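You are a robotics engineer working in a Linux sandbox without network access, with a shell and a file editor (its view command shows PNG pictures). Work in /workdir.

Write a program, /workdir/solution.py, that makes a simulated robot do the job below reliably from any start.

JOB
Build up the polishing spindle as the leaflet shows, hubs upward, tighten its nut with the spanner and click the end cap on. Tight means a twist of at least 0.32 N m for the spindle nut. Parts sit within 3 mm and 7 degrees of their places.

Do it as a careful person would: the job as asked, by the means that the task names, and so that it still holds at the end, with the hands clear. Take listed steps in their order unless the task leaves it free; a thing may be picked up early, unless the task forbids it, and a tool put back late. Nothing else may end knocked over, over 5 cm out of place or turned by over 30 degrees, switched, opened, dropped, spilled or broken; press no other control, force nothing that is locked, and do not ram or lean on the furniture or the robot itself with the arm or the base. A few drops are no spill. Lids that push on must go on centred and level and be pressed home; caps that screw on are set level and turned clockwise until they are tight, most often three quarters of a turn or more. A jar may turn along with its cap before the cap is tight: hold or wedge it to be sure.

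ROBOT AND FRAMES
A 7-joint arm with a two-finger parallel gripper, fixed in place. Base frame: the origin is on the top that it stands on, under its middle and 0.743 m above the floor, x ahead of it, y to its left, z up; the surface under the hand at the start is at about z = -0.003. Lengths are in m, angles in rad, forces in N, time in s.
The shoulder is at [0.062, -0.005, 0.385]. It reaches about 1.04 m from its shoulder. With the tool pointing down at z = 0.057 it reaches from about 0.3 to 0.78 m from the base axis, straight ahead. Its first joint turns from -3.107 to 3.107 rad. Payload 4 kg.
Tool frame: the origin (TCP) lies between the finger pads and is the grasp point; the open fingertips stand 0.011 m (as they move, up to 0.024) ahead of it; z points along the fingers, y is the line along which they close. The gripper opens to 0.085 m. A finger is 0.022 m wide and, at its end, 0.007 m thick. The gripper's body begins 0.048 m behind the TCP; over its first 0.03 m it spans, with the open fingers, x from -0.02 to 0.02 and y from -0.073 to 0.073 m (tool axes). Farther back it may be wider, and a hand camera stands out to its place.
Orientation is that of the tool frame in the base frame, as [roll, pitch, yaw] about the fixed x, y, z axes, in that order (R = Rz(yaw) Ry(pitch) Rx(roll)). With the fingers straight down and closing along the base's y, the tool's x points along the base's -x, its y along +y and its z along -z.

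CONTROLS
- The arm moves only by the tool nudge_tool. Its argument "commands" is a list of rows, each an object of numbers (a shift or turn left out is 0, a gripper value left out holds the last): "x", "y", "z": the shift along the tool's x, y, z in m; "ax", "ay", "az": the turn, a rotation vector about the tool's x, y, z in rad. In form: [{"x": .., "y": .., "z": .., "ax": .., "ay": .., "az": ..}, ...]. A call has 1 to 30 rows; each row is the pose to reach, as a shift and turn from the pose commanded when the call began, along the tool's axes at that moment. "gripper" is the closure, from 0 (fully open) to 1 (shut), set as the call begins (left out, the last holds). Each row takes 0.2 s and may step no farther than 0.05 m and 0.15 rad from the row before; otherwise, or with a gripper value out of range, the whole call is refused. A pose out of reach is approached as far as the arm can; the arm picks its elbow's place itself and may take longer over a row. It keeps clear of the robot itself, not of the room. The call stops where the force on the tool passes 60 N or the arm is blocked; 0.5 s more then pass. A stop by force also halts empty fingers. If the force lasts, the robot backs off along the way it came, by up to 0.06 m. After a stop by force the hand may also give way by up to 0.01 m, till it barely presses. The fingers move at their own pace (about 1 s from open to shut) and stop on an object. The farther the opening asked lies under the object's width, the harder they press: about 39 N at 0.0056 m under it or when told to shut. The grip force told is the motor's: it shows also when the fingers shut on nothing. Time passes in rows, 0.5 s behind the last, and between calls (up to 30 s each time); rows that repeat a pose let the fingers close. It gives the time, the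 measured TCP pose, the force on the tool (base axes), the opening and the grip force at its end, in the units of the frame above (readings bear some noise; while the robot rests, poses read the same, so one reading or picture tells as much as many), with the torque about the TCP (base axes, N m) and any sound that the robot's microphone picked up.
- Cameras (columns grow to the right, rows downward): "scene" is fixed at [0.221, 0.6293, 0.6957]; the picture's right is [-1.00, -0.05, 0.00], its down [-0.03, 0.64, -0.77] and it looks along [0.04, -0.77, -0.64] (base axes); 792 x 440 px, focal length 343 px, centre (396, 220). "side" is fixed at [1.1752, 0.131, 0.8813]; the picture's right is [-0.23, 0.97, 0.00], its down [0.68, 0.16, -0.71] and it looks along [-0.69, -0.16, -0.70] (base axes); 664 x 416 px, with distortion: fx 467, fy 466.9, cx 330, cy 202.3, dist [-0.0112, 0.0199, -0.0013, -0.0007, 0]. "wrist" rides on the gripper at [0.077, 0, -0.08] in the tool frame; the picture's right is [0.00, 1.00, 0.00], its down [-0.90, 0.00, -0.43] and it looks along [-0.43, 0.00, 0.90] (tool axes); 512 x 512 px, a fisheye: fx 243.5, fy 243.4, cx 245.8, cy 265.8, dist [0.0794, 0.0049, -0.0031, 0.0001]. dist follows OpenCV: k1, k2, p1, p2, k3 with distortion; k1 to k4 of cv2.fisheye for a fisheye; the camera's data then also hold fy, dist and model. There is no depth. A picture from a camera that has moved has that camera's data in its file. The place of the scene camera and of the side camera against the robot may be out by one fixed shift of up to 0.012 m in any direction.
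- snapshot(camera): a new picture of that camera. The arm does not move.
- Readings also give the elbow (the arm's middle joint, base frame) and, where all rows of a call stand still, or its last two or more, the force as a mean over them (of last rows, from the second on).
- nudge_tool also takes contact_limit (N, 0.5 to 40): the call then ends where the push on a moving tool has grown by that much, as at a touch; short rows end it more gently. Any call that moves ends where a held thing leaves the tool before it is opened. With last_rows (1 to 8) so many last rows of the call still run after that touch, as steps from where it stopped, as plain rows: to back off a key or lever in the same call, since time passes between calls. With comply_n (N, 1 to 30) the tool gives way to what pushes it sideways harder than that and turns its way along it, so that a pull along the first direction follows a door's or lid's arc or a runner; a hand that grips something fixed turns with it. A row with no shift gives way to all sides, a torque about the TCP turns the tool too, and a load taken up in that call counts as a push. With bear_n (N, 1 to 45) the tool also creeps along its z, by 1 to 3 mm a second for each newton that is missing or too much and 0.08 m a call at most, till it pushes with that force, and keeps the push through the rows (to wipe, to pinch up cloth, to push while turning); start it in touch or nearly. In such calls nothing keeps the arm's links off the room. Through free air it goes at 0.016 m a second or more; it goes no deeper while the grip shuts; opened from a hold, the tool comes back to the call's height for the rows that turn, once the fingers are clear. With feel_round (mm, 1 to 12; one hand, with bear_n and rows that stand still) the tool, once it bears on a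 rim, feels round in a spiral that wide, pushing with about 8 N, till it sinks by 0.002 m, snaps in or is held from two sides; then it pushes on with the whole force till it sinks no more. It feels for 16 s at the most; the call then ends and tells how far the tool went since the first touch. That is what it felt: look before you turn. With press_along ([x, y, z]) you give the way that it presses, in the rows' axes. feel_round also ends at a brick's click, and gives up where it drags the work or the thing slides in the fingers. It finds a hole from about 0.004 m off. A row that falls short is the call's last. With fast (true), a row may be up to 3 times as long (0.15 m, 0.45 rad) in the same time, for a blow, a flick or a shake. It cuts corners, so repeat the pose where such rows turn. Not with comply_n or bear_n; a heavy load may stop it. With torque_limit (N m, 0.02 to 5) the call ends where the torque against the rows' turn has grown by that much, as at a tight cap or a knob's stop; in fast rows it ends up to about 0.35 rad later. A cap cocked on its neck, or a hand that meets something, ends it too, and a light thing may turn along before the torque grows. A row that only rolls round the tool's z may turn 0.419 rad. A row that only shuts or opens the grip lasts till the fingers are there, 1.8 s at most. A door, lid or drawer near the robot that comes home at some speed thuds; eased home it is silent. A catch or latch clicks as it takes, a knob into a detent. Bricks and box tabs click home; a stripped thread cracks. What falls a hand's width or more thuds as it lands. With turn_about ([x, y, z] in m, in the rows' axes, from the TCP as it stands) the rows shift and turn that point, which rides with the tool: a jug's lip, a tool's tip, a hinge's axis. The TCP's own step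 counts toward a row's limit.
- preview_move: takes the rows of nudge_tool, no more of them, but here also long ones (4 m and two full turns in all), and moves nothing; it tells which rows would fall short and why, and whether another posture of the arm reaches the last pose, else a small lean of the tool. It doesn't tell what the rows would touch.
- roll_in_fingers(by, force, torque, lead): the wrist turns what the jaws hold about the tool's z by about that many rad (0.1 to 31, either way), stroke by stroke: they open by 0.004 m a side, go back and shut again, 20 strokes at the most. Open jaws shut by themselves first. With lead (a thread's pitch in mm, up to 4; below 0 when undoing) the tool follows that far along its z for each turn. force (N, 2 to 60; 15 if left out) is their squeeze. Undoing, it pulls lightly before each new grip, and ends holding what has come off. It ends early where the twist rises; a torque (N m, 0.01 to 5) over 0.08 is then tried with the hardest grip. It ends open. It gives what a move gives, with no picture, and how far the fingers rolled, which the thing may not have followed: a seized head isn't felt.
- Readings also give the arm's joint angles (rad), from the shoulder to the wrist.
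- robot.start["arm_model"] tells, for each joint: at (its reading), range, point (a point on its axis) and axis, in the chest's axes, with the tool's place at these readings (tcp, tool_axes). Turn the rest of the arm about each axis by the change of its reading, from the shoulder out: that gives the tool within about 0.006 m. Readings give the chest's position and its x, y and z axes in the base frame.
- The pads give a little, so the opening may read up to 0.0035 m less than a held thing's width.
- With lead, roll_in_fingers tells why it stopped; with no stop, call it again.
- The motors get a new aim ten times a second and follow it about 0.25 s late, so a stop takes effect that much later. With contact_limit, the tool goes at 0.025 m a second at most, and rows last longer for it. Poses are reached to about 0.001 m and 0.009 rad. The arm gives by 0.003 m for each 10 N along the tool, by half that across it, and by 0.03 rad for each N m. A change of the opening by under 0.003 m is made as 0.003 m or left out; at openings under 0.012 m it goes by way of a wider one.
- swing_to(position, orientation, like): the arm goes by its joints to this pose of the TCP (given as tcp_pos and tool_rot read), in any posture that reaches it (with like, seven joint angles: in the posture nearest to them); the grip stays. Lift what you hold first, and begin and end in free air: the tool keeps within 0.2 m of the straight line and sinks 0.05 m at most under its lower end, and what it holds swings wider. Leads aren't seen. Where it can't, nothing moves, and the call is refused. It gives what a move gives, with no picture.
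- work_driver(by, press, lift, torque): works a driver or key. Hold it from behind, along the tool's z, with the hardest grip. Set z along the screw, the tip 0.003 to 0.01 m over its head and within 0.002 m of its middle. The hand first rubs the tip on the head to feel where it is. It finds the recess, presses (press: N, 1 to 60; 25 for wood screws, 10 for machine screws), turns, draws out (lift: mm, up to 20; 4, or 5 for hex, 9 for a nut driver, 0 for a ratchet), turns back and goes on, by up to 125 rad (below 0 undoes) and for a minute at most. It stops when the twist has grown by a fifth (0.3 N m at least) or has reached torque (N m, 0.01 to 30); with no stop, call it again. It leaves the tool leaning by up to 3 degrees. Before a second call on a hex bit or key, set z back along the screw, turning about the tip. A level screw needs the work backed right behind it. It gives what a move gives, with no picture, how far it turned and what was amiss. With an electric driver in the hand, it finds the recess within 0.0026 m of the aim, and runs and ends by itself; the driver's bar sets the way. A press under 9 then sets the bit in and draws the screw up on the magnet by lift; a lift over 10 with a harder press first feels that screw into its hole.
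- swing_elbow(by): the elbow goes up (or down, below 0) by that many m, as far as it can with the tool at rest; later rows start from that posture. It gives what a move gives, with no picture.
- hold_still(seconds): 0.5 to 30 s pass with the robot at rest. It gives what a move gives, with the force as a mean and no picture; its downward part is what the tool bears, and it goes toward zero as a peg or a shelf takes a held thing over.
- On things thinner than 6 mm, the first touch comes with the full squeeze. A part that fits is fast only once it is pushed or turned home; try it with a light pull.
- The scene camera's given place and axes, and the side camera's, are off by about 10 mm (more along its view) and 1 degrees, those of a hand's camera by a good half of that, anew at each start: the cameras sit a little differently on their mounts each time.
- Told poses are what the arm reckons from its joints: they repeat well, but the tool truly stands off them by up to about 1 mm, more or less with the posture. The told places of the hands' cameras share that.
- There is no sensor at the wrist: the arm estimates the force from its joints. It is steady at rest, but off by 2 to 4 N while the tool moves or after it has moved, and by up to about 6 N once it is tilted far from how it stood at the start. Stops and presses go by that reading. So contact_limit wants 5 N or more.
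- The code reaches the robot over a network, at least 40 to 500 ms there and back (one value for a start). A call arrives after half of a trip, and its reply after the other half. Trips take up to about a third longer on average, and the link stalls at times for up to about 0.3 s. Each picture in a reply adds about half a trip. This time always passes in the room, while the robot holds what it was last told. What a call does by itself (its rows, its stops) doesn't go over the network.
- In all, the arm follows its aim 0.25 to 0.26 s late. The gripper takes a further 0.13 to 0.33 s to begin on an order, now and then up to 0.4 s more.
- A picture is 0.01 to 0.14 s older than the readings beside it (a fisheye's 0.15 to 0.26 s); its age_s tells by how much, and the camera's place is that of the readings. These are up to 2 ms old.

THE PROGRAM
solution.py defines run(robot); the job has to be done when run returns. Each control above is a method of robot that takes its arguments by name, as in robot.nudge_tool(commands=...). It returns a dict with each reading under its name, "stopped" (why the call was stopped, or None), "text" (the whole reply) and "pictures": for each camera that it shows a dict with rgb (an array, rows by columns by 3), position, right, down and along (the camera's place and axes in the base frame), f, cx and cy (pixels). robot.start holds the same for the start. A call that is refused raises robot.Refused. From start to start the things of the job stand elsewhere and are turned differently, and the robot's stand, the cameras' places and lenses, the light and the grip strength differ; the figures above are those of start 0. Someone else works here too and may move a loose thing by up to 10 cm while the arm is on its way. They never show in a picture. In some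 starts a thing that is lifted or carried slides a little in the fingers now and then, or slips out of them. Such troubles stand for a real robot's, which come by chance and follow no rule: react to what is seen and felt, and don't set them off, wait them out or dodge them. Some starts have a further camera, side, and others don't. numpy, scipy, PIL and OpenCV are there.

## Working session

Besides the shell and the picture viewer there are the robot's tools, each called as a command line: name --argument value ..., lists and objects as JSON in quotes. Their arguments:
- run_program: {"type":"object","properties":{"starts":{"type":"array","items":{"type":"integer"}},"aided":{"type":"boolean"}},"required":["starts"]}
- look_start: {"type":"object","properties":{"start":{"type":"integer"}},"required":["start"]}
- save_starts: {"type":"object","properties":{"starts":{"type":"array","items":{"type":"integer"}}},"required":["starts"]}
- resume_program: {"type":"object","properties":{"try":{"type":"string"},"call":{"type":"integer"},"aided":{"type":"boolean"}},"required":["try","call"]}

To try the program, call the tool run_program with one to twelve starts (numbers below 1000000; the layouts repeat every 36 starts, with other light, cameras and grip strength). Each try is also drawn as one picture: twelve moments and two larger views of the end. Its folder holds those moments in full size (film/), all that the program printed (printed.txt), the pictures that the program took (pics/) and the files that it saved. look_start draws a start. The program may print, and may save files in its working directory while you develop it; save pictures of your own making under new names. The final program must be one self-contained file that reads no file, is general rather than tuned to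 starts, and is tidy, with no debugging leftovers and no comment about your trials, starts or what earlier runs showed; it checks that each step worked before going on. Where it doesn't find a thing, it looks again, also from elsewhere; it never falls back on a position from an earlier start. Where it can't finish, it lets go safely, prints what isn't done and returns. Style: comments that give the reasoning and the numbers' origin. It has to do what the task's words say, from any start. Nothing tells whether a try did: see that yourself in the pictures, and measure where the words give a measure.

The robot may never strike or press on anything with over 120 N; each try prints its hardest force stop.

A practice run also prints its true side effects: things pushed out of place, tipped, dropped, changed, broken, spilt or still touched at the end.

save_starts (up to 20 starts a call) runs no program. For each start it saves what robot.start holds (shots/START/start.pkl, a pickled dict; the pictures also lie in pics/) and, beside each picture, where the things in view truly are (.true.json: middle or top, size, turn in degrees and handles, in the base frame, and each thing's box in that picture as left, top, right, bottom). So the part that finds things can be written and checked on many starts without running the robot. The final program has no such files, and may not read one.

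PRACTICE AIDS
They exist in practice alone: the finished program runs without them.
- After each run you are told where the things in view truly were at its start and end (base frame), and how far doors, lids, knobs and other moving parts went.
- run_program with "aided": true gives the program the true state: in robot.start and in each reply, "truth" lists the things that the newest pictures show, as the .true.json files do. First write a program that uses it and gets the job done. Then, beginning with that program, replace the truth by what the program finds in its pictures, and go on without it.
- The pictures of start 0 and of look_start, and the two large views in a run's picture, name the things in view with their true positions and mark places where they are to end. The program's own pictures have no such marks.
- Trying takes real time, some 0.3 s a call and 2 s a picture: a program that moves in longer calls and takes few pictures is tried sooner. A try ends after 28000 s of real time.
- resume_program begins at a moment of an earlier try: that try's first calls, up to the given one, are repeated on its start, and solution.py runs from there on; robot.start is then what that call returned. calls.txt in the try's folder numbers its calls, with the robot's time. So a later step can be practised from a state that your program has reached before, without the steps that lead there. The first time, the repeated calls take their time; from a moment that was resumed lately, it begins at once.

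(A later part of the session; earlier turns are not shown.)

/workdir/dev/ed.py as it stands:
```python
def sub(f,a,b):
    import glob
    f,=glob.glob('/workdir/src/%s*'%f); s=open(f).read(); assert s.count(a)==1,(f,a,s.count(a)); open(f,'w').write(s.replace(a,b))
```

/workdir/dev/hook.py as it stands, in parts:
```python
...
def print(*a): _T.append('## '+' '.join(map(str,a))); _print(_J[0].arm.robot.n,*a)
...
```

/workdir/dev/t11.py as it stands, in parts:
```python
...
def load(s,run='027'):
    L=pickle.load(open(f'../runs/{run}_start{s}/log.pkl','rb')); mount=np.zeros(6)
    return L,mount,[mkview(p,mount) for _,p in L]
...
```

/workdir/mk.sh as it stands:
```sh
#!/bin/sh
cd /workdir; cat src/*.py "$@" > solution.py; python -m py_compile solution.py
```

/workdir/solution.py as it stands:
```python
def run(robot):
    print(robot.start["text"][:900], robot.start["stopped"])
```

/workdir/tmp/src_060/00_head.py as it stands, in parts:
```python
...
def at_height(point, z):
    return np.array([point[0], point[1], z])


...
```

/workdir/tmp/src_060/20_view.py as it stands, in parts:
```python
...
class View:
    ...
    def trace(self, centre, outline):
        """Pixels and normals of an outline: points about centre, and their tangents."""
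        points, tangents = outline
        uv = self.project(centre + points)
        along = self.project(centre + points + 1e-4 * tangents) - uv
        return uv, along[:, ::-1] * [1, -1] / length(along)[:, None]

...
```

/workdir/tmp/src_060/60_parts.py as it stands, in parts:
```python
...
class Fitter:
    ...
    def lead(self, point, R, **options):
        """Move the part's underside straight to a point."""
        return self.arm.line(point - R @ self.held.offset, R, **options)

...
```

```bash
cd /workdir && grep -H "passed its\|tool passe\|tool pass" runs/0[3-6]*/trace.txt | cut -c1-170 | head; grep -h -B2 "# lower_onto_spindle thrust" runs/061*/trace.txt | grep lead | grep stopped | cut -c1-140 | head -12; cat src/05_things.py
```

```text
runs/037_start26/trace.txt:316 603 look/travel/swing/swing_toward [583.8 22.1 255.9] F[2 0 -2] o85.6 the force on the tool passed its limit at 82  
runs/040_start5/trace.txt:169 382 stack/lower_onto_spindle/lead [458.4 21.1 147.5] F[-1 3 3] o39.4 stopped in row 5: the force on the tool passe 
runs/040_start8/trace.txt:655 1374 look/travel/swing/swing_toward [194.2 -541.3 200.7] F[3 1 1] o85.1 the force on the tool passed its limit at 74  
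runs/040_start8/trace.txt:671 1403 look/travel/swing/swing_toward [634.3 -417.2 220.8] F[-0 -1 4] o85.7 the force on the tool passed its limit at 81  
runs/040_start8/trace.txt:672 1410 look/travel/swing/swing_toward [463.3 -234.5 235.0] F[-5 -3 5] o86.0 the force on the tool passed its limit at 67  
runs/040_start8/trace.txt:673 1413 look/travel/swing/swing_toward [464.8 -292.0 222.6] F[-2 1 5] o85.7 the force on the tool passed its limit at 66  
runs/040_start8/trace.txt:812 1781 look/travel/swing/swing_toward [296.1 -598.8 207.6] F[-1 6 11] o84.0 the force on the tool passed its limit at 73  
runs/040_start8/trace.txt:838 1828 look/travel/swing/swing_toward [193.2 -553.1 213.9] F[1 -2 6] o85.1 the force on the tool passed its limit at 70  
runs/040_start8/trace.txt:852 1858 look/travel/swing/swing_toward [91.6 -378.9 236.9] F[1 1 1] o85.1 the force on the tool passed its limit at 77  
runs/040_start8/trace.txt:873 1908 look/travel/swing/swing_toward [-18.1 -290.4 373.5] F[0 0 2] o84.8 the force on the tool passed its limit at 74  
345 577 stack/lower_onto_spindle/lead [536.1 -138.7 233.5] F[0 2 2] o28.4 stopped in row 5: the force on the tool chang 
342 599 stack/lower_onto_spindle/lead [494.7 258.5 231.3] F[-2 -0 0] o28.3 stopped in row 5: the force on the tool chang 
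356 657 stack/lower_onto_spindle/lead [523.1 140.8 234.4] F[3 1 2] o28.8 stopped in row 5: the force on the tool chang 
408 844 stack/lower_onto_spindle/lead [434.4 53.0 236.4] F[0 -0 -1] o28.5 stopped in row 5: the force on the tool chang 
343 599 stack/lower_onto_spindle/lead [525.2 -198.1 236.3] F[5 4 5] o29.7 stopped in row 5: the force on the tool chang 
559 1121 stack/lower_onto_spindle/lead [465.0 3.0 231.1] F[0 -2 4] o30.0 stopped in row 5: the force on the tool chang 
383 832 stack/lower_onto_spindle/lead [533.7 84.1 239.3] F[-2 2 2] o28.4 stopped in row 5: the force on the tool chang 
419 826 stack/lower_onto_spindle/lead [472.4 177.1 235.8] F[-1 2 2] o29.6 stopped in row 5: the force on the tool chang 
353 616 stack/lower_onto_spindle/lead [460.8 40.6 230.2] F[-1 2 2] o28.8 stopped in row 5: the force on the tool chang 
327 615 stack/lower_onto_spindle/lead [497.7 -0.2 235.4] F[1 -0 0] o28.3 stopped in row 5: the force on the tool chang 
388 678 stack/lower_onto_spindle/lead [445.5 -182.4 231.2] F[-3 1 2] o30.0 stopped in row 5: the force on the tool chang 
# ---------------------------------------------------------------- the things
# Sizes and colours of the kit, as measured in calibrated pictures of the wrist camera.

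# radius, height: the top face, whose side is where the part is gripped (a wheel's hub).
# rim, rim_height: the widest portion. tint: the top's colour against the bench, see View.
Kind = namedtuple("Kind", "name radius height rim rim_height tint")
COLLAR = Kind("shaft collar", 0.019, 0.012, 0.019, 0.012, (-0.9, -0.16, -0.23))
FLANGE = Kind("flange", 0.026, 0.009, 0.026, 0.009, (0.58, -0.15, -0.2))
SPACER = Kind("spacer", 0.012, 0.018, 0.012, 0.018, (0.2, 0.05, 0.85))
WASHER = Kind("thrust washer", 0.015, 0.008, 0.015, 0.008, (0.0, 0.1, 0.78))
FELT = Kind("felt wheel", 0.02, 0.028, 0.048, 0.016, (0.43, 0.07, 0.13))
BRUSH = Kind("brush wheel", 0.02, 0.028, 0.05, 0.016, (-0.09, 0.83, -0.14))
MOP = Kind("mop wheel", 0.02, 0.028, 0.05, 0.016, (-0.04, -0.49, -0.7))
NUT = Kind("spindle nut", 0.0095, 0.010, 0.011, 0.010, (0.3, -0.13, -0.17))
CAP = Kind("end cap", 0.011, 0.019, 0.011, 0.019, (0.0, 0.68, 0.38))
KINDS = [COLLAR, FLANGE, SPACER, WASHER, FELT, BRUSH, MOP, NUT, CAP]
WHEELS = [FELT, BRUSH, MOP]
BORE = 0.0064
BOSSES = {FELT: 0.02, BRUSH: 0.03, MOP: 0.02}      # the radius of the coloured middle of a wheel's underside
# Rings (radius, height over the middle) that span the parts which are tall enough to topple.
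PROFILES = {SPACER: [(0.012, -0.009), (0.012, 0.009)],
            CAP: [(0.011, -0.0095), (0.011, 0.005), (0.007, 0.0095)]}
SURE = 0.45        # sightings that score less may be look-alikes

# Steps 2 to 14 of the leaflet; 15 is the nut and 16 the cap.
STACK = [COLLAR, FLANGE, FELT, FLANGE, SPACER, FLANGE, BRUSH, FLANGE, SPACER,
         FLANGE, MOP, FLANGE, WASHER]

# The spindle, with heights over the bench.
PLATE_HALF, PLATE_TOP, PLATE_TINT = 0.055, 0.010, (-0.05, -0.25, -0.19)
BOLT_CIRCLE, BOLT_RADIUS, BOLT_TOP = 0.0594, 0.0052, 0.014
SEAT, THREAD_TOP, NUT_TOP, CAP_FOOT, TIP = 0.030, 0.233, 0.234, 0.2395, 0.248
PITCH = 0.00175    # the coarse pitch of M12, whose nut is 19 mm across the flats

# The spanner, about the middle of its handle, with x toward the ring and z up.
Spanner = namedtuple("Spanner", "middle way score")      # as it lies; way is the bearing of its ring
ON_REST, ON_BENCH = 0.0145, 0.0055                # the height of that middle over the bench
BAR, BAR_WIDTH, BAR_END = 0.045, 0.012, 0.03      # the rest's two crossbars lie at x = +-BAR
RING, RING_TOP, RING_RADIUS, RING_WALL = 0.1025, 0.0055, 0.012, 0.0027
HANDLE = ([-0.055, 0, 0.06, 0.075], [0.0104, 0.009, 0.008, 0.0084])     # x, and half the width
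BALANCE = -0.008                   # x of its centre of weight
SLOT, SLOT_ANGLE = np.array([-0.1012, -0.004, 0]), np.radians(16)      # a nut's place in the open end
SLOT_HALF, JAW_HALF = 0.0099, 0.0042                                    # half the slot's width and depth
SLOT_PLAY = 0.04                                                        # how far it turns freely on a nut, each way
JAW_TIP = np.array([0.012, -SLOT_HALF, 0])                              # the right jaw's, from that place

# The bench, from its front edge: the foot of the upstand along its back, and the wall behind that.
UPSTAND, UPSTAND_TOP, WALL = 0.72, 0.07, 0.77

# The leaflet is a board that leans back from its lower edge.
BOARD_HALF, BOARD_TOP, BOARD_LEAN = 0.21, 0.265, 0.55


class Part:
    """A loose part. place is the middle of its underside, score how sure the sighting is,
    and grain the size of a pixel in it. toppled counts the quarter turns by which it has fallen
    over; angle is then the bearing of its axis, and for an upright nut that of a flat."""

    def __init__(self, kind, place, angle, score, grain, toppled=0):
        self.kind, self.place, self.angle = kind, np.array(place, float), angle
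        self.score, self.grain, self.toppled = score, grain, toppled
```

```bash
cd /workdir && python - <<'E'
import sys; sys.path.insert(0,'dev')
from ed import sub
sub('60','''            self.lead(at_height(tip + miss, seat - 0.006), R, step=0.01, contact_limit=10)
''','''            if self.lead(at_height(tip + miss, seat + 0.004), R, step=0.01, contact_limit=10):
                self.lead(at_height(tip + miss, seat - 0.009), R, step=0.0025, contact_limit=8)      # a soft landing
''')
E
./mk.sh dev/hook.py
```

```text
(no output)
```

run_program --starts '[260,261,262,263,264,265,266,267,269,270,271,272]'

```text
start 260: the program ran to its end; ended at 1049 s after 516 calls; force stops 0; side effects: none; picture: runs/071_start260/film.png
truly, at the start (base frame, m): shaft collar middle [0.639, -0.148, -0.002], turned -27.0 degrees; flange middle [0.546, -0.332, -0.004], turned 7.0 degrees; felt wheel middle [0.687, -0.397, 0.006], turned -27.0 degrees; flange middle [0.345, 0.403, -0.004], turned -164.0 degrees; spacer middle [0.556, -0.148, 0.001], turned 95.0 degrees; flange middle [0.749, -0.153, -0.004], turned 54.0 degrees; brush wheel middle [0.494, -0.225, 0.006], turned 152.0 degrees; flange middle [0.589, 0.005, -0.004], turned -67.0 degrees; spacer middle [0.38, 0.221, 0.001], turned 17.0 degrees; flange middle [0.767, -0.275, -0.004], turned 34.0 degrees; mop wheel middle [0.288, 0.138, 0.006], turned -50.0 degrees; flange middle [0.315, 0.03, -0.004], turned -35.0 degrees; thrust washer middle [0.534, 0.155, -0.004], turned 37.0 degrees; spindle nut middle [0.258, -0.092, -0.003], turned -179.0 degrees; end cap middle [0.355, -0.127, 0.001], turned -40.0 degrees
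truly, at the end (base frame, m): shaft collar middle [0.449, -0.033, 0.028], turned -165.0 degrees; flange middle [0.448, -0.032, 0.102], turned -3.0 degrees; felt wheel middle [0.449, -0.032, 0.057], turned -37.0 degrees; flange middle [0.449, -0.032, 0.166], turned 130.0 degrees; spacer middle [0.448, -0.032, 0.089], turned 82.0 degrees; flange middle [0.448, -0.032, 0.075], turned 22.0 degrees; brush wheel middle [0.449, -0.032, 0.121], turned 151.0 degrees; flange middle [0.449, -0.032, 0.139], turned -87.0 degrees; spacer middle [0.449, -0.032, 0.153], turned 4.0 degrees; flange middle [0.449, -0.032, 0.038], turned 17.0 degrees; mop wheel middle [0.449, -0.032, 0.185], turned -49.0 degrees; flange middle [0.448, -0.032, 0.203], turned -55.0 degrees; thrust washer middle [0.449, -0.032, 0.212], turned -3.0 degrees; spindle nut middle [0.449, -0.032, 0.221], turned -170.0 degrees; end cap middle [0.449, -0.032, 0.24], turned -60.0 degrees; leaflet middle [0.327, -0.361, 0.125], turned 125.0 degrees
516 The spindle is built up.

start 261: the program ran to its end; ended at 1101 s after 510 calls; force stops 0; side effects: none; picture: runs/071_start261/film.png
truly, at the start (base frame, m): shaft collar middle [0.698, 0.283, 0.003], turned 89.0 degrees; flange middle [0.323, 0.431, 0.001], turned 107.0 degrees; felt wheel middle [0.925, 0.43, 0.011], turned 143.0 degrees; flange middle [0.658, 0.199, 0.001], turned -48.0 degrees; spacer middle [0.704, 0.442, 0.006], turned -10.0 degrees; flange middle [0.832, 0.297, 0.001], turned 104.0 degrees; brush wheel middle [0.48, 0.194, 0.011], turned 112.0 degrees; flange middle [0.403, 0.474, 0.001], turned -108.0 degrees; spacer middle [0.579, 0.433, 0.006], turned -147.0 degrees; flange middle [0.631, 0.309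, 0.001], turned 173.0 degrees; mop wheel middle [0.319, 0.314, 0.011], turned 87.0 degrees; flange middle [0.421, 0.381, 0.001], turned 62.0 degrees; thrust washer middle [0.425, 0.078, 0.001], turned 55.0 degrees; spindle nut middle [0.242, 0.452, 0.002], turned -85.0 degrees; end cap middle [0.209, 0.227, 0.006], turned 143.0 degrees; leaflet middle [0.709, -0.045, 0.13], turned -174.0 degrees
truly, at the end (base frame, m): shaft collar middle [0.528, 0.327, 0.033], turned 79.0 degrees; flange middle [0.527, 0.327, 0.208], turned 106.0 degrees; felt wheel middle [0.528, 0.327, 0.062], turned 95.0 degrees; flange middle [0.528, 0.327, 0.107], turned -38.0 degrees; spacer middle [0.528, 0.327, 0.094], turned 20.0 degrees; flange middle [0.528, 0.327, 0.043], turned 139.0 degrees; brush wheel middle [0.528, 0.327, 0.126], turned 132.0 degrees; flange middle [0.528, 0.327, 0.144], turned -117.0 degrees; spacer middle [0.527, 0.327, 0.158], turned -167.0 degrees; flange middle [0.527, 0.327, 0.08], turned 172.0 degrees; mop wheel middle [0.527, 0.327, 0.19], turned 127.0 degrees; flange middle [0.527, 0.327, 0.171], turned 55.0 degrees; thrust washer middle [0.527, 0.327, 0.217], turned 113.0 degrees; spindle nut middle [0.527, 0.327, 0.226], turned -111.0 degrees; end cap middle [0.527, 0.327, 0.245], turned 53.0 degrees
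1 One view is left out: the arm did not get there.
2 One view is left out: the arm did not get there.
509 The spindle is built up.

start 262: the program ran to its end; ended at 1247 s after 534 calls; force stops 0; side effects: none; picture: runs/071_start262/film.png
truly, at the start (base frame, m): shaft collar middle [0.378, -0.667, -0.004], turned -39.0 degrees; flange middle [0.502, -0.571, -0.005], turned 63.0 degrees; felt wheel middle [0.233, -0.581, 0.004], turned -155.0 degrees; flange middle [0.426, -0.19, -0.005], turned -121.0 degrees; spacer middle [0.502, -0.428, -0.001], turned -91.0 degrees; flange middle [0.479, -0.769, -0.005], turned 72.0 degrees; brush wheel middle [0.386, -0.475, 0.004], turned 116.0 degrees; flange middle [0.198, -0.347, -0.005], turned 77.0 degrees; spacer middle [0.569, 0.014, -0.001], turned 142.0 degrees; flange middle [0.268, -0.704, -0.005], turned -172.0 degrees; mop wheel middle [0.268, -0.109, 0.004], turned -169.0 degrees; flange middle [0.495, -0.297, -0.005], turned -160.0 degrees; thrust washer middle [0.473, -0.117, -0.006], turned 36.0 degrees; spindle nut middle [0.395, -0.043, -0.005], turned -68.0 degrees; end cap middle [0.412, -0.086, 0.0], turned 102.0 degrees
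truly, at the end (base frame, m): shaft collar middle [0.345, -0.322, 0.026], turned -87.0 degrees; flange middle [0.345, -0.322, 0.101], turned 113.0 degrees; felt wheel middle [0.345, -0.322, 0.055], turned -95.0 degrees; flange middle [0.345, -0.323, 0.164], turned -140.0 degrees; spacer middle [0.345, -0.322, 0.087], turned -82.0 degrees; flange middle [0.345, -0.322, 0.037], turned 138.0 degrees; brush wheel middle [0.345, -0.322, 0.119], turned 136.0 degrees; flange middle [0.345, -0.322, 0.201], turned 47.0 degrees; spacer middle [0.345, -0.322, 0.151], turned 101.0 degrees; flange middle [0.345, -0.322, 0.074], turned -109.0 degrees; mop wheel middle [0.345, -0.322, 0.183], turned -148.0 degrees; flange middle [0.345, -0.322, 0.138], turned -170.0 degrees; thrust washer middle [0.345, -0.322, 0.21], turned -25.0 degrees; spindle nut middle [0.345, -0.322, 0.219], turned -111.0 degrees; end cap middle [0.345, -0.322, 0.238], turned 112.0 degrees
108 Trying to put on the flange (step 3): it slipped out of the fingers.
271 Trying to put on the spacer (step 10): the spacer does not stand where it was seen.
534 The spindle is built up.

start 263: the program ran to its end; ended at 1275 s after 616 calls; force stops 0; side effects: none; picture: runs/071_start263/film.png
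truly, at the start (base frame, m): shaft collar middle [0.618, 0.48, -0.004], turned 44.0 degrees; flange middle [0.605, 0.344, -0.005], turned 18.0 degrees; felt wheel middle [0.785, 0.386, 0.004], turned 73.0 degrees; flange middle [0.337, 0.368, -0.005], turned -132.0 degrees; spacer middle [0.528, 0.434, -0.001], turned 111.0 degrees; flange middle [0.417, 0.406, -0.005], turned 113.0 degrees; brush wheel middle [0.653, 0.203, 0.004], turned 86.0 degrees; flange middle [0.385, 0.156, -0.005], turned -4.0 degrees; spacer middle [0.141, 0.188, -0.001], turned -97.0 degrees; flange middle [0.824, 0.239, -0.005], turned -115.0 degrees; mop wheel middle [0.265, 0.207, 0.004], turned -172.0 degrees; flange middle [0.431, 0.494, -0.005], turned -164.0 degrees; thrust washer middle [0.472, 0.173, -0.006], turned 153.0 degrees; spindle nut middle [0.226, 0.367, -0.005], turned 170.0 degrees; end cap middle [0.359, 0.466, 0.0], turned -28.0 degrees; leaflet middle [0.729, -0.003, 0.123], turned 180.0 degrees
truly, at the end (base frame, m): shaft collar middle [0.474, 0.323, 0.026], turned 108.0 degrees; flange middle [0.474, 0.323, 0.074], turned 22.0 degrees; felt wheel middle [0.474, 0.323, 0.055], turned 114.0 degrees; flange middle [0.473, 0.323, 0.165], turned -130.0 degrees; spacer middle [0.473, 0.323, 0.087], turned 92.0 degrees; flange middle [0.473, 0.323, 0.138], turned 121.0 degrees; brush wheel middle [0.473, 0.323, 0.119], turned 105.0 degrees; flange middle [0.474, 0.323, 0.202], turned 26.0 degrees; spacer middle [0.474, 0.323, 0.151], turned -166.0 degrees; flange middle [0.473, 0.323, 0.037], turned -56.0 degrees; mop wheel middle [0.473, 0.323, 0.183], turned 158.0 degrees; flange middle [0.474, 0.323, 0.101], turned 168.0 degrees; thrust washer middle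 [0.473, 0.322, 0.21], turned 172.0 degrees; spindle nut middle [0.473, 0.323, 0.219], turned 100.0 degrees; end cap middle [0.473, 0.323, 0.239], turned -28.0 degrees
615 The spindle is built up.

start 264: the program ran to its end; ended at 1210 s after 527 calls; force stops 0; side effects: none; picture: runs/071_start264/film.png
truly, at the start (base frame, m): shaft collar middle [0.66, -0.119, 0.003], turned 110.0 degrees; flange middle [0.595, -0.051, 0.002], turned 149.0 degrees; felt wheel middle [0.731, -0.286, 0.011], turned 165.0 degrees; flange middle [0.558, 0.052, 0.002], turned 84.0 degrees; spacer middle [0.631, -0.214, 0.006], turned -168.0 degrees; flange middle [0.706, -0.039, 0.002], turned 168.0 degrees; brush wheel middle [0.531, -0.15, 0.011], turned -160.0 degrees; flange middle [0.419, 0.272, 0.002], turned 159.0 degrees; spacer middle [0.201, 0.14, 0.006], turned 63.0 degrees; flange middle [0.286, -0.165, 0.002], turned -106.0 degrees; mop wheel middle [0.256, -0.011, 0.011], turned -85.0 degrees; flange middle [0.495, 0.138, 0.002], turned -4.0 degrees; thrust washer middle [0.358, 0.343, 0.001], turned -15.0 degrees; spindle nut middle [0.333, 0.109, 0.002], turned 169.0 degrees; end cap middle [0.364, 0.163, 0.007], turned 105.0 degrees
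truly, at the end (base frame, m): shaft collar middle [0.431, -0.003, 0.033], turned 100.0 degrees; flange middle [0.43, -0.004, 0.081], turned 128.0 degrees; felt wheel middle [0.431, -0.003, 0.062], turned 155.0 degrees; flange middle [0.431, -0.004, 0.108], turned 54.0 degrees; spacer middle [0.431, -0.004, 0.094], turned -177.0 degrees; flange middle [0.431, -0.004, 0.044], turned 146.0 degrees; brush wheel middle [0.431, -0.004, 0.126], turned -147.0 degrees; flange middle [0.431, -0.004, 0.172], turned 135.0 degrees; spacer middle [0.431, -0.004, 0.158], turned 54.0 degrees; flange middle [0.431, -0.004, 0.209], turned -75.0 degrees; mop wheel middle [0.431, -0.004, 0.19], turned -65.0 degrees; flange middle [0.431, -0.004, 0.145], turned -35.0 degrees; thrust washer middle [0.431, -0.004, 0.217], turned -78.0 degrees; spindle nut middle [0.431, -0.004, 0.226], turned 100.0 degrees; end cap middle [0.431, -0.004, 0.246], turned 44.0 degrees
527 The spindle is built up.

start 265: the program ran to its end; ended at 1192 s after 551 calls; force stops 0; side effects: none; picture: runs/071_start265/film.png
truly, at the start (base frame, m): shaft collar middle [0.804, -0.26, 0.004], turned -139.0 degrees; flange middle [0.516, -0.013, 0.002], turned 93.0 degrees; felt wheel middle [0.848, -0.435, 0.012], turned -116.0 degrees; flange middle [0.619, -0.129, 0.002], turned -113.0 degrees; spacer middle [0.62, -0.25, 0.007], turned -169.0 degrees; flange middle [0.587, -0.321, 0.002], turned -15.0 degrees; brush wheel middle [0.634, -0.434, 0.012], turned -145.0 degrees; flange middle [0.501, 0.117, 0.002], turned -66.0 degrees; spacer middle [0.428, -0.261, 0.007], turned 45.0 degrees; flange middle [0.763, -0.187, 0.002], turned -8.0 degrees; mop wheel middle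 [0.295, -0.116, 0.012], turned -37.0 degrees; flange middle [0.414, 0.025, 0.002], turned -133.0 degrees; thrust washer middle [0.449, 0.163, 0.002], turned -175.0 degrees; spindle nut middle [0.402, -0.142, 0.003], turned -176.0 degrees; end cap middle [0.445, 0.074, 0.007], turned 123.0 degrees
truly, at the end (base frame, m): shaft collar middle [0.529, -0.165, 0.034], turned -138.0 degrees; flange middle [0.528, -0.165, 0.145], turned 83.0 degrees; felt wheel middle [0.528, -0.165, 0.063], turned 143.0 degrees; flange middle [0.529, -0.165, 0.108], turned -113.0 degrees; spacer middle [0.528, -0.165, 0.158], turned -169.0 degrees; flange middle [0.529, -0.165, 0.081], turned -13.0 degrees; brush wheel middle [0.529, -0.165, 0.127], turned -151.0 degrees; flange middle [0.529, -0.165, 0.172], turned -75.0 degrees; spacer middle [0.529, -0.165, 0.095], turned -86.0 degrees; flange middle [0.528, -0.165, 0.044], turned -13.0 degrees; mop wheel middle [0.529, -0.165, 0.19], turned 29.0 degrees; flange middle [0.529, -0.164, 0.209], turned -176.0 degrees; thrust washer middle [0.529, -0.165, 0.217], turned 113.0 degrees; spindle nut middle [0.529, -0.165, 0.227], turned 140.0 degrees; end cap middle [0.529, -0.165, 0.246], turned -145.0 degrees
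348 Trying to put on the flange (step 13): it slipped out of the fingers.
551 The spindle is built up.

start 266: the program ran to its end; ended at 1091 s after 536 calls; force stops 0; side effects: none; picture: runs/071_start266/film.png
truly, at the start (base frame, m): shaft collar middle [0.727, 0.451, 0.001], turned -146.0 degrees; flange middle [0.693, 0.335, 0.0], turned 36.0 degrees; felt wheel middle [0.943, 0.372, 0.009], turned -129.0 degrees; flange middle [0.434, 0.234, 0.0], turned 177.0 degrees; spacer middle [0.6, 0.468, 0.004], turned 74.0 degrees; flange middle [0.571, 0.16, 0.0], turned 106.0 degrees; brush wheel middle [0.746, 0.222, 0.009], turned -81.0 degrees; flange middle [0.25, 0.297, 0.0], turned 25.0 degrees; spacer middle [0.467, 0.171, 0.004], turned -173.0 degrees; flange middle [0.467, 0.108, 0.0], turned -109.0 degrees; mop wheel middle [0.348, 0.124, 0.009], turned 154.0 degrees; flange middle [0.615, 0.406, 0.0], turned 90.0 degrees; thrust washer middle [0.356, 0.403, -0.001], turned -78.0 degrees; spindle nut middle [0.595, 0.235, 0.0], turned 43.0 degrees; end cap middle [0.459, 0.337, 0.005], turned 35.0 degrees
truly, at the end (base frame, m): shaft collar middle [0.538, 0.305, 0.031], turned 173.0 degrees; flange middle [0.538, 0.305, 0.042], turned 13.0 degrees; felt wheel middle [0.539, 0.305, 0.06], turned 163.0 degrees; flange middle [0.538, 0.306, 0.143], turned 157.0 degrees; spacer middle [0.538, 0.305, 0.092], turned 42.0 degrees; flange middle [0.539, 0.305, 0.106], turned 139.0 degrees; brush wheel middle [0.538, 0.306, 0.124], turned -38.0 degrees; flange middle [0.538, 0.305, 0.206], turned 45.0 degrees; spacer middle [0.539, 0.305, 0.156], turned 177.0 degrees; flange middle [0.538, 0.305, 0.169], turned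 -53.0 degrees; mop wheel middle [0.538, 0.305, 0.188], turned -156.0 degrees; flange middle [0.538, 0.305, 0.079], turned 67.0 degrees; thrust washer middle [0.538, 0.305, 0.215], turned -80.0 degrees; spindle nut middle [0.538, 0.305, 0.224], turned -40.0 degrees; end cap middle [0.538, 0.305, 0.243], turned -15.0 degrees
536 The spindle is built up.

start 267: the program ran to its end; ended at 1628 s after 779 calls; force stops 0; side effects: none; picture: runs/071_start267/film.png
truly, at the start (base frame, m): shaft collar middle [0.589, 0.484, 0.003], turned -34.0 degrees; flange middle [0.719, 0.526, 0.001], turned 78.0 degrees; felt wheel middle [0.712, 0.377, 0.011], turned -14.0 degrees; flange middle [0.175, 0.395, 0.001], turned 54.0 degrees; spacer middle [0.803, 0.28, 0.006], turned -86.0 degrees; flange middle [0.488, 0.469, 0.001], turned 91.0 degrees; brush wheel middle [0.587, 0.187, 0.011], turned 87.0 degrees; flange middle [0.332, 0.258, 0.001], turned -135.0 degrees; spacer middle [0.258, 0.224, 0.006], turned 169.0 degrees; flange middle [0.531, 0.377, 0.001], turned -48.0 degrees; mop wheel middle [0.462, 0.216, 0.011], turned -10.0 degrees; flange middle [0.61, 0.408, 0.001], turned -99.0 degrees; thrust washer middle [0.243, 0.336, 0.001], turned 88.0 degrees; spindle nut middle [0.41, 0.431, 0.002], turned -108.0 degrees; end cap middle [0.243, 0.483, 0.006], turned -58.0 degrees; leaflet middle [0.638, -0.024, 0.13], turned 164.0 degrees
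truly, at the end (base frame, m): shaft collar middle [0.403, 0.344, 0.033], turned 4.0 degrees; flange middle [0.403, 0.343, 0.043], turned 161.0 degrees; felt wheel middle [0.403, 0.344, 0.062], turned 34.0 degrees; flange middle [0.403, 0.344, 0.171], turned -96.0 degrees; spacer middle [0.403, 0.344, 0.094], turned -98.0 degrees; flange middle [0.403, 0.344, 0.107], turned 46.0 degrees; brush wheel middle [0.403, 0.344, 0.126], turned 78.0 degrees; flange middle [0.403, 0.344, 0.208], turned -167.0 degrees; spacer middle [0.403, 0.344, 0.158], turned 120.0 degrees; flange middle [0.403, 0.344, 0.144], turned -60.0 degrees; mop wheel middle [0.403, 0.344, 0.19], turned 168.0 degrees; flange middle [0.403, 0.343, 0.08], turned -62.0 degrees; thrust washer middle [0.403, 0.344, 0.217], turned -131.0 degrees; spindle nut middle [0.403, 0.344, 0.226], turned 80.0 degrees; end cap middle [0.403, 0.344, 0.245], turned -68.0 degrees; leaflet middle [0.638, -0.024, 0.13], turned 164.0 degrees
167 Trying to put on the spacer (step 6): the spacer does not stand where it was seen.
779 The spindle is built up.

start 269: the program ran to its end; ended at 1375 s after 636 calls; force stops 0; side effects: none; picture: runs/071_start269/film.png
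truly, at the start (base frame, m): shaft collar middle [0.921, 0.04, -0.002], turned -166.0 degrees; flange middle [0.662, 0.066, -0.003], turned -151.0 degrees; felt wheel middle [0.895, -0.176, 0.006], turned -144.0 degrees; flange middle [0.384, -0.208, -0.003], turned 70.0 degrees; spacer middle [0.782, 0.0, 0.001], turned 120.0 degrees; flange middle [0.76, 0.077, -0.003], turned 16.0 degrees; brush wheel middle [0.647, -0.198, 0.006], turned -4.0 degrees; flange middle [0.515, 0.075, -0.003], turned -75.0 degrees; spacer middle [0.665, -0.022, 0.001], turned 91.0 degrees; flange middle [0.679, -0.084, -0.003], turned 81.0 degrees; mop wheel middle [0.336, 0.023, 0.006], turned 45.0 degrees; flange middle [0.526, -0.241, -0.003], turned -101.0 degrees; thrust washer middle [0.281, -0.181, -0.004], turned 64.0 degrees; spindle nut middle [0.459, -0.049, -0.003], turned -6.0 degrees; end cap middle [0.502, -0.169, 0.002], turned -65.0 degrees
truly, at the end (base frame, m): shaft collar middle [0.533, -0.081, 0.028], turned 106.0 degrees; flange middle [0.533, -0.081, 0.102], turned 169.0 degrees; felt wheel middle [0.534, -0.08, 0.057], turned 152.0 degrees; flange middle [0.534, -0.081, 0.203], turned 105.0 degrees; spacer middle [0.534, -0.081, 0.089], turned 79.0 degrees; flange middle [0.533, -0.08, 0.039], turned -34.0 degrees; brush wheel middle [0.533, -0.081, 0.121], turned -14.0 degrees; flange middle [0.534, -0.081, 0.166], turned -153.0 degrees; spacer middle [0.533, -0.081, 0.153], turned 65.0 degrees; flange middle [0.533, -0.081, 0.076], turned 48.0 degrees; mop wheel middle [0.534, -0.081, 0.185], turned 68.0 degrees; flange middle [0.534, -0.081, 0.139], turned -70.0 degrees; thrust washer middle [0.534, -0.081, 0.212], turned 105.0 degrees; spindle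 nut middle [0.534, -0.081, 0.221], turned 0.0 degrees; end cap middle [0.534, -0.081, 0.24], turned -20.0 degrees
113 Trying to put on the felt wheel (step 4): it slipped out of the fingers.
291 Trying to put on the flange (step 11): it slipped out of the fingers.
635 The spindle is built up.

start 270: the program ran to its end; ended at 1319 s after 536 calls; force stops 0; side effects: none; picture: runs/071_start270/film.png
truly, at the start (base frame, m): shaft collar middle [0.374, 0.669, 0.006], turned 90.0 degrees; flange middle [0.341, 0.585, 0.004], turned -130.0 degrees; felt wheel middle [0.485, 0.868, 0.014], turned -109.0 degrees; flange middle [0.122, 0.601, 0.004], turned -75.0 degrees; spacer middle [0.439, 0.649, 0.009], turned 147.0 degrees; flange middle [0.279, 0.756, 0.004], turned 96.0 degrees; brush wheel middle [0.309, 0.436, 0.014], turned -170.0 degrees; flange middle [0.002, 0.542, 0.004], turned 23.0 degrees; spacer middle [0.071, 0.467, 0.009], turned 37.0 degrees; flange middle [0.427, 0.557, 0.004], turned 19.0 degrees; mop wheel middle [0.135, 0.376, 0.014], turned 19.0 degrees; flange middle [0.191, 0.675, 0.004], turned -26.0 degrees; thrust washer middle [0.002, 0.424, 0.004], turned 24.0 degrees; spindle nut middle [-0.052, 0.354, 0.004], turned 30.0 degrees; end cap middle [0.062, 0.564, 0.009], turned 41.0 degrees
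truly, at the end (base frame, m): shaft collar middle [0.21, 0.548, 0.036], turned 112.0 degrees; flange middle [0.211, 0.548, 0.147], turned -109.0 degrees; felt wheel middle [0.21, 0.548, 0.065], turned -63.0 degrees; flange middle [0.21, 0.548, 0.174], turned 35.0 degrees; spacer middle [0.21, 0.548, 0.096], turned -174.0 degrees; flange middle [0.21, 0.548, 0.046], turned 113.0 degrees; brush wheel middle [0.21, 0.548, 0.128], turned -40.0 degrees; flange middle [0.21, 0.548, 0.211], turned 83.0 degrees; spacer middle [0.21, 0.548, 0.16], turned 8.0 degrees; flange middle [0.211, 0.548, 0.11], turned 71.0 degrees; mop wheel middle [0.21, 0.548, 0.192], turned -1.0 degrees; flange middle [0.21, 0.548, 0.083], turned 76.0 degrees; thrust washer middle [0.21, 0.548, 0.219], turned -6.0 degrees; spindle nut middle [0.21, 0.548, 0.228], turned -100.0 degrees; end cap middle [0.21, 0.548, 0.248], turned 50.0 degrees; leaflet middle [0.622, 0.414, 0.132], turned -146.0 degrees
536 The spindle is built up.

start 271: the program ran to its end; ended at 1165 s after 583 calls; force stops 0; side effects: none; picture: runs/071_start271/film.png
truly, at the start (base frame, m): shaft collar middle [0.959, 0.142, -0.002], turned -132.0 degrees; flange middle [0.63, 0.133, -0.003], turned 171.0 degrees; felt wheel middle [0.915, -0.023, 0.006], turned -175.0 degrees; flange middle [0.336, -0.177, -0.003], turned -52.0 degrees; spacer middle [0.595, -0.208, 0.001], turned 35.0 degrees; flange middle [0.79, 0.143, -0.003], turned 135.0 degrees; brush wheel middle [0.744, -0.131, 0.006], turned 100.0 degrees; flange middle [0.29, -0.084, -0.003], turned -76.0 degrees; spacer middle [0.412, 0.058, 0.001], turned -147.0 degrees; flange middle [0.517, 0.078, -0.003], turned 3.0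 degrees; mop wheel middle [0.461, -0.258, 0.006], turned -164.0 degrees; flange middle [0.673, -0.029, -0.003], turned -89.0 degrees; thrust washer middle [0.438, -0.048, -0.004], turned 94.0 degrees; spindle nut middle [0.297, 0.026, -0.003], turned -99.0 degrees; end cap middle [0.553, -0.143, 0.002], turned 9.0 degrees
truly, at the end (base frame, m): shaft collar middle [0.54, -0.048, 0.028], turned 160.0 degrees; flange middle [0.54, -0.048, 0.102], turned 150.0 degrees; felt wheel middle [0.54, -0.049, 0.057], turned 132.0 degrees; flange middle [0.54, -0.048, 0.166], turned -2.0 degrees; spacer middle [0.54, -0.048, 0.089], turned 54.0 degrees; flange middle [0.54, -0.048, 0.039], turned 86.0 degrees; brush wheel middle [0.54, -0.048, 0.121], turned 78.0 degrees; flange middle [0.54, -0.048, 0.203], turned -26.0 degrees; spacer middle [0.54, -0.048, 0.153], turned -147.0 degrees; flange middle [0.54, -0.048, 0.139], turned -18.0 degrees; mop wheel middle [0.539, -0.048, 0.185], turned -144.0 degrees; flange middle [0.54, -0.048, 0.076], turned -120.0 degrees; thrust washer middle [0.54, -0.048, 0.212], turned 104.0 degrees; spindle nut middle [0.54, -0.048, 0.221], turned -10.0 degrees; end cap middle [0.54, -0.048, 0.24], turned 9.0 degrees
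172 Trying to put on the flange (step 7): the flange does not stand where it was seen.
582 The spindle is built up.

start 272: the program ran to its end; ended at 1013 s after 507 calls; force stops 0; side effects: none; picture: runs/071_start272/film.png
truly, at the start (base frame, m): shaft collar middle [0.672, -0.026, 0.005], turned 47.0 degrees; flange middle [0.663, 0.076, 0.003], turned 48.0 degrees; felt wheel middle [0.737, -0.151, 0.013], turned -42.0 degrees; flange middle [0.395, -0.109, 0.003], turned 140.0 degrees; spacer middle [0.485, 0.165, 0.008], turned -83.0 degrees; flange middle [0.514, -0.065, 0.003], turned -164.0 degrees; brush wheel middle [0.553, -0.192, 0.013], turned -46.0 degrees; flange middle [0.588, 0.135, 0.003], turned -149.0 degrees; spacer middle [0.384, 0.382, 0.008], turned -20.0 degrees; flange middle [0.624, -0.1, 0.003], turned -29.0 degrees; mop wheel middle [0.25, 0.083, 0.013], turned 74.0 degrees; flange middle [0.336, -0.031, 0.003], turned -138.0 degrees; thrust washer middle [0.421, 0.141, 0.003], turned -124.0 degrees; spindle nut middle [0.237, 0.254, 0.003], turned 33.0 degrees; end cap middle [0.363, 0.144, 0.008], turned 46.0 degrees
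truly, at the end (base frame, m): shaft collar middle [0.447, 0.027, 0.035], turned 26.0 degrees; flange middle [0.447, 0.026, 0.045], turned 8.0 degrees; felt wheel middle [0.447, 0.026, 0.064], turned -55.0 degrees; flange middle [0.446, 0.026, 0.173], turned -149.0 degrees; spacer middle [0.447, 0.026, 0.096], turned -84.0 degrees; flange middle [0.446, 0.026, 0.146], turned -154.0 degrees; brush wheel middle [0.447, 0.026, 0.127], turned -28.0 degrees; flange middle [0.447, 0.027, 0.109], turned -152.0 degrees; spacer middle [0.446, 0.026, 0.159], turned -60.0 degrees; flange middle [0.447, 0.026, 0.082], turned -49.0 degrees; mop wheel middle [0.447, 0.027, 0.191], turned 53.0 degrees; flange middle [0.447, 0.026, 0.21], turned -175.0 degrees; thrust washer middle [0.447, 0.027, 0.218], turned -136.0 degrees; spindle nut middle [0.447, 0.027, 0.227], turned 59.0 degrees; end cap middle [0.447, 0.027, 0.247], turned -114.0 degrees
114 Trying to put on the felt wheel (step 4): it slipped out of the fingers.
507 The spindle is built up.
```

```bash
cd /workdir && head -8 runs/071_start261/trace.txt | cut -c1-220; python - <<'E'
import pickle
D=pickle.load(open('/workdir/runs/071_start261/log.pkl','rb'))
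print(D['start']['tcp_pos'],D['start']['joint angles'])
for n,name,st,r,k in D['log'][:3]:
    print(n,name,r['joint angles'],r['text'][-330:],k.get('like'),k.get('position'),k.get('commands',[0])[-1],'\n')
E
python - <<'E'
import glob,re
for f in sorted(glob.glob('/workdir/runs/071*/trace.txt')):
    L=open(f).read().split('\n')
    print(f[14:26],[ (re.search(r'(\S+)\] sp',l)[1], re.search(r'(\S+)\] o',L[i-1])[1]) for i,l in enumerate(L) if l.startswith('# lower_onto')][-5:], sum(l.startswith('# face_nut') for l in L), sum('come_off' in l for l in L), sum('swing_toward' in l and bool(re.search(r'o[\d.]+ [a-z]',l)) for l in L))
E
```

```text
# __init__ None
1 4 look/travel/swing/swing_toward [284.3 -147.2 557.2] F[-0 -0 -0] o85.2 the arm was blocked (forearm on something out 
## One view is left out: the arm did not get there.
2 6 look/travel/swing/swing_toward [288.7 -135.8 546.3] F[-0 -2 0] o85.2 the arm was blocked; the commanded pose is no 
## One view is left out: the arm did not get there.
3 9 look/travel/swing/swing_toward [312.7 -80.7 494.5] F[-1 -0 1] o85.2  
4 13 look/travel/swing/swing_toward [311.3 19.1 404.4] F[-2 0 2] o85.2  
5 17 look/travel/swing/swing_toward [246.1 105.5 310.0] F[0 -2 2] o85.2  
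[0.4582, -0.0429, 0.4161] [-2.391, -0.67, -1.508, 1.543, -0.67, 1.632, -2.288]
1 swing_to [-2.234, -0.19, -1.082, 1.456, -0.377, 1.876, -1.639] 1.082, 1.456, -0.377, 1.876, -1.639]
elbow: [0.1049, 0.0722, 0.797]
the forearm leant on something, up to 25 N
chest position: [-0.0, 0.0, 0.3847]
chest axes: [[1.0, 0.0, 0.0], [0.0, 1.0, 0.0], [0.0, 0.0, 1.0]]
stops so far: 1
stopped: the arm was blocked (forearm on something outside); the commanded pose is now the measured one [-2.3, -0.054863149972732006, -1.07554705122782, 1.426015297930503, -0.2948388542355631, 1.94204, -1.4708898421911307] [0.2302516209215064, -0.1775468366190585, 0.562985625689935] 0 

2 swing_to [-2.203, -0.229, -1.049, 1.503, -0.396, 1.855, -1.625] oint angles: [-2.203, -0.229, -1.049, 1.503, -0.396, 1.855, -1.625]
elbow: [0.1121, 0.0862, 0.793]
the forearm leant on something, up to 27 N
chest position: [-0.0, 0.0, 0.3847]
chest axes: [[1.0, 0.0, 0.0], [0.0, 1.0, 0.0], [0.0, 0.0, 1.0]]
stops so far: 2
stopped: the arm was blocked; the commanded pose is now the measured one [-2.3, -0.10659647458013084, -1.3932262865709815, 1.9840281263256911, -0.3286385268804229, 1.2758597519914012, -1.6073128885902397] [0.2955573808491649, -0.12830011356791696, 0.380000068098971] 0 

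3 swing_to [-1.742, -0.19, -0.918, 1.688, -0.361, 1.656, -0.883] -3.072, 0.217, -1.7]
wrist_force: [-0.8, -0.1, 1.0]
ft_torque: [-0.14, -0.21, 0.23]
opening: 0.0852
grip_force: 0.0
joint angles: [-1.742, -0.19, -0.918, 1.688, -0.361, 1.656, -0.883]
elbow: [0.0671, 0.085, 0.7971]
chest position: [-0.0, 0.0, 0.3847]
chest axes: [[1.0, 0.0, 0.0], [0.0, 1.0, 0.0], [0.0, 0.0, 1.0]]
stops so far: 2 [-1.679035073620254, -0.17800824131698376, -0.8733927498747968, 1.6900880650826466, -0.3510871831242254, 1.646591985083362, -0.901401333706765] [0.3125402587780972, -0.08117778350741439, 0.4944596315806581] 0 

071_start260 [('0.0', '-1'), ('-0.2', '1'), ('-0.5', '-0'), ('0.3', '1'), ('-0.2', '0')] 1 2 0
071_start261 [('-0.0', '-1'), ('-0.1', '-1'), ('-0.2', '-0'), ('0.5', '3'), ('0.5', '2')] 1 2 2
071_start262 [('0.2', '-2'), ('-0.9', '2'), ('-0.9', '1'), ('0.8', '-0'), ('0.2', '-0')] 1 2 1
071_start263 [('-0.1', '-3'), ('-0.6', '-2'), ('-0.3', '-2'), ('0.8', '0'), ('-0.0', '-0')] 4 6 0
071_start264 [('-0.3', '1'), ('-1.4', '2'), ('-1.0', '2'), ('0.6', '0'), ('0.4', '2')] 1 2 0
071_start265 [('-0.8', '1'), ('-0.6', '-0'), ('-0.5', '2'), ('0.5', '-0'), ('0.3', '0')] 1 2 1
071_start266 [('-0.2', '1'), ('-0.0', '0'), ('-0.3', '3'), ('0.7', '-1'), ('0.2', '2')] 1 2 0
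071_start267 [('0.4', '14'), ('1.2', '4'), ('-1.5', '2'), ('0.9', '-1'), ('0.3', '3')] 7 10 0
071_start269 [('-0.4', '-2'), ('-0.8', '0'), ('-0.7', '0'), ('-0.9', '-1'), ('0.2', '1')] 2 4 2
071_start270 [('-0.5', '5'), ('-0.5', '4'), ('-0.6', '4'), ('0.3', '4'), ('0.3', '2')] 2 4 0
071_start271 [('-0.2', '0'), ('-0.1', '1'), ('-0.0', '0'), ('0.7', '0'), ('0.4', '1')] 2 4 0
071_start272 [('-0.3', '-1'), ('-0.4', '2'), ('3.0', '1'), ('0.3', '1'), ('0.3', '1')] 1 2 0
```

```bash
cd /workdir && cat dev/rl.py; sed -n 178,215p src/25_find.py; cat src/10_kin.py | sed -n 1,40p; ls shots | wc -l; ls runs/071_start261/pics | head -5; ls shots/0 shots/0/pics
```

```text
from t15 import *
from pm import paths
class Run:
    def __init__(s,r):
        run,n=r.split('_'); s.dir=f'/workdir/runs/{int(run):03d}_start{n}'; s.P=paths(r); D=pickle.load(open(s.dir+'/log.pkl','rb')); s.L={l[0]:l for l in D['log']}; s.S=D['states'] or pickle.load(open(f'/workdir/runs/042_start{n}/log.pkl','rb'))['states'][:2]; s.start=D['start']; s.mount=s.S[-1]['mount']; s.z=s.S[-1]['z']; s.name=r
    def view(s,n): return mkview(pic(s.P[n]),s.mount)
    def truth(s,n,name): return [t for t in s.L[n][3].get('truth',[]) if name in t['name']]
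    def pics(s,tag): return [n for n,l in s.L.items() if l[1]=='snapshot' and tag in '/'.join(l[2])]
    def room(s,k):
        st=s.S[k]; r=Room(Kinematics(s.start))
        for a in ('z','spindle','plate_angle','board','walls','edges'): setattr(r,a,st[a])
        r.parts=[Part(KN[p[0]],*p[1:]) for p in st['parts']]; r.stack=[KN[k] for k in st['stack']]; r.spanner=st['spanner'] and Spanner(*st['spanner'][:2],*[1]*(len(Spanner._fields)-2)); r.rest=Spanner(*st['rest']) if st.get('rest') else r.spanner; return r
def runs(k): return [Run(f"{k}_{d.split('start')[1]}") for d in sorted(glob.glob(f'/workdir/runs/{k:03d}_start*'),key=lambda d:int(d.split('start')[1]))]

def find_bench(views, z, known_sides=()):
    """The four sides (outward normal, offset) of the rectangle round the wood and the stand."""
    cells = grid((0.3, 0), 1.3, 0.01, z)
    seen = ndimage.binary_opening(plan_view(views, lambda v: v.wood, cells) > 0.45, iterations=2)
    for normal, offset in known_sides:
        seen &= cells @ normal <= offset
    if not seen.any():
        return []
    labels, _ = ndimage.label(seen | (apart(cells, (0, 0)) < 0.25))       # the stand hides the wood round it
    wood = cells[seen & (labels == np.bincount(labels[seen]).argmax())]
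    # Turned the right way, the rectangle has the most wood close along its sides.
    out = wood @ level(np.radians(np.arange(360))).T
    angle = np.radians(((out > out.max(0) - 0.025).sum(0) ** 2).reshape(4, 90).sum(0).argmax())
    points = np.vstack([wood, circle(0.1)[0] + [0.04, 0, 0]])
    return [(normal, (points @ normal).max()) for normal in level(angle + np.arange(4) * np.pi / 2)]


def find_board(views, spots):
    """The leaflet: white all over, with no white round it. spots are places for its lower edge."""
    # Closing wipes the print out. Paper is about 2.5 times as bright as the wood.
    papers = [(np.clip(cv2.morphologyEx(view.tint[..., 0], cv2.MORPH_CLOSE, np.ones((7, 7))) * 3 - 1.1, 0, 1) - 0.3)
              * view.clear for view in views]

    def on_board(across, up):
        return np.column_stack([up * BOARD_TOP * BOARD_LEAN, across * BOARD_HALF, up * BOARD_TOP])

    def best(edges, backs, margin):
        """The best of these poses, judged at points that lie a share margin inside and outside its rim."""
        ticks = np.linspace(margin - 1, 1 - margin, 5)
        inside = on_board(np.tile(ticks, 3), np.repeat([0.06, 0.5, 0.94], 5))
        outside = np.vstack([on_board(np.repeat([-1, 1], 3) * (1 + margin), np.tile([0.1, 0.5, 0.9], 2)),
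                             on_board(ticks, np.full(5, 1.08)), on_board(ticks, np.zeros(5)) - [0.02, 0, 0]])
        points, signs = np.vstack([inside, outside]), np.repeat([1.0, -0.7], [len(inside), len(outside)])
        scores = [sum(pixels(paper, view.project(edges[:, None] + points @ about(2, back).T)) @ signs
                      for view, paper in zip(views, papers)) for back in backs]
        row, column = np.unravel_index(np.argmax(scores), (len(backs), len(edges)))
        return edges[column], backs[row], np.max(scores)
# ---------------------------------------------------------------- the arm

class Kinematics:
    """The arm as robot.start describes it. All methods take stacks of postures or poses."""

    def __init__(self, start):
        model = start["arm_model"]
        chest, axes = np.array(start["chest position"]), np.array(start["chest axes"])
        self.at, self.range = np.array(model["at"]), np.array(model["range"])
        # The arm is not to turn round to its stand's pole, nor lean back toward it.
        self.range[0], self.range[1, 0] = (-2.4, 2.4), -0.45
        self.points = np.array(model["point"]) @ axes + chest
        self.axes = np.array(model["axis"]) @ axes
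        self.axes /= length(self.axes)[:, None]
        self.tcp = np.array(model["tcp"]) @ axes + chest
        self.tool = turn(turn_vector((np.array(model["tool_axes"]) @ axes).T))
        self.shoulder = at_height(self.points[0], self.points[1, 2])
        self.upper = length(self.points[3] - self.points[1])
        self.fore = length(self.points[5] - self.points[3])
        self.hand = length(self.tcp - self.points[5])

    def forward(self, q):
        """TCP, tool axes, and a point and an axis for each joint."""
        R, shift = np.tile(np.eye(3), (len(q), 1, 1)), np.zeros((len(q), 3))
        points, axes = [], []
        for point, axis, change in zip(self.points, self.axes, (q - self.at).T):
            points.append(R @ point + shift)
            axes.append(R @ axis)
            R = R @ turn(np.outer(change, axis))
            shift = points[-1] - R @ point
        return R @ self.tcp + shift, R @ self.tool, np.stack(points, 1), np.stack(axes, 1)

    def follow(self, q, p, R):
        """The postures nearest to q that reach the poses, and which of them are usable."""
        q = q.copy()
        for _ in range(10):
            tcp, tool, points, axes = self.forward(q)
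            error = np.hstack([p - tcp, 0.3 * turn_vector(R @ tool.transpose(0, 2, 1))])
            if np.abs(error).max() < 1e-4:
                break
44
000_scene.json
000_scene.png
000_side.json
000_side.png
000_wrist.json
shots/0:
pics
start.pkl

shots/0/pics:
000_scene.json
000_scene.png
000_scene.true.json
000_side.json
000_side.png
000_side.true.json
000_wrist.json
000_wrist.png
000_wrist.true.json
```

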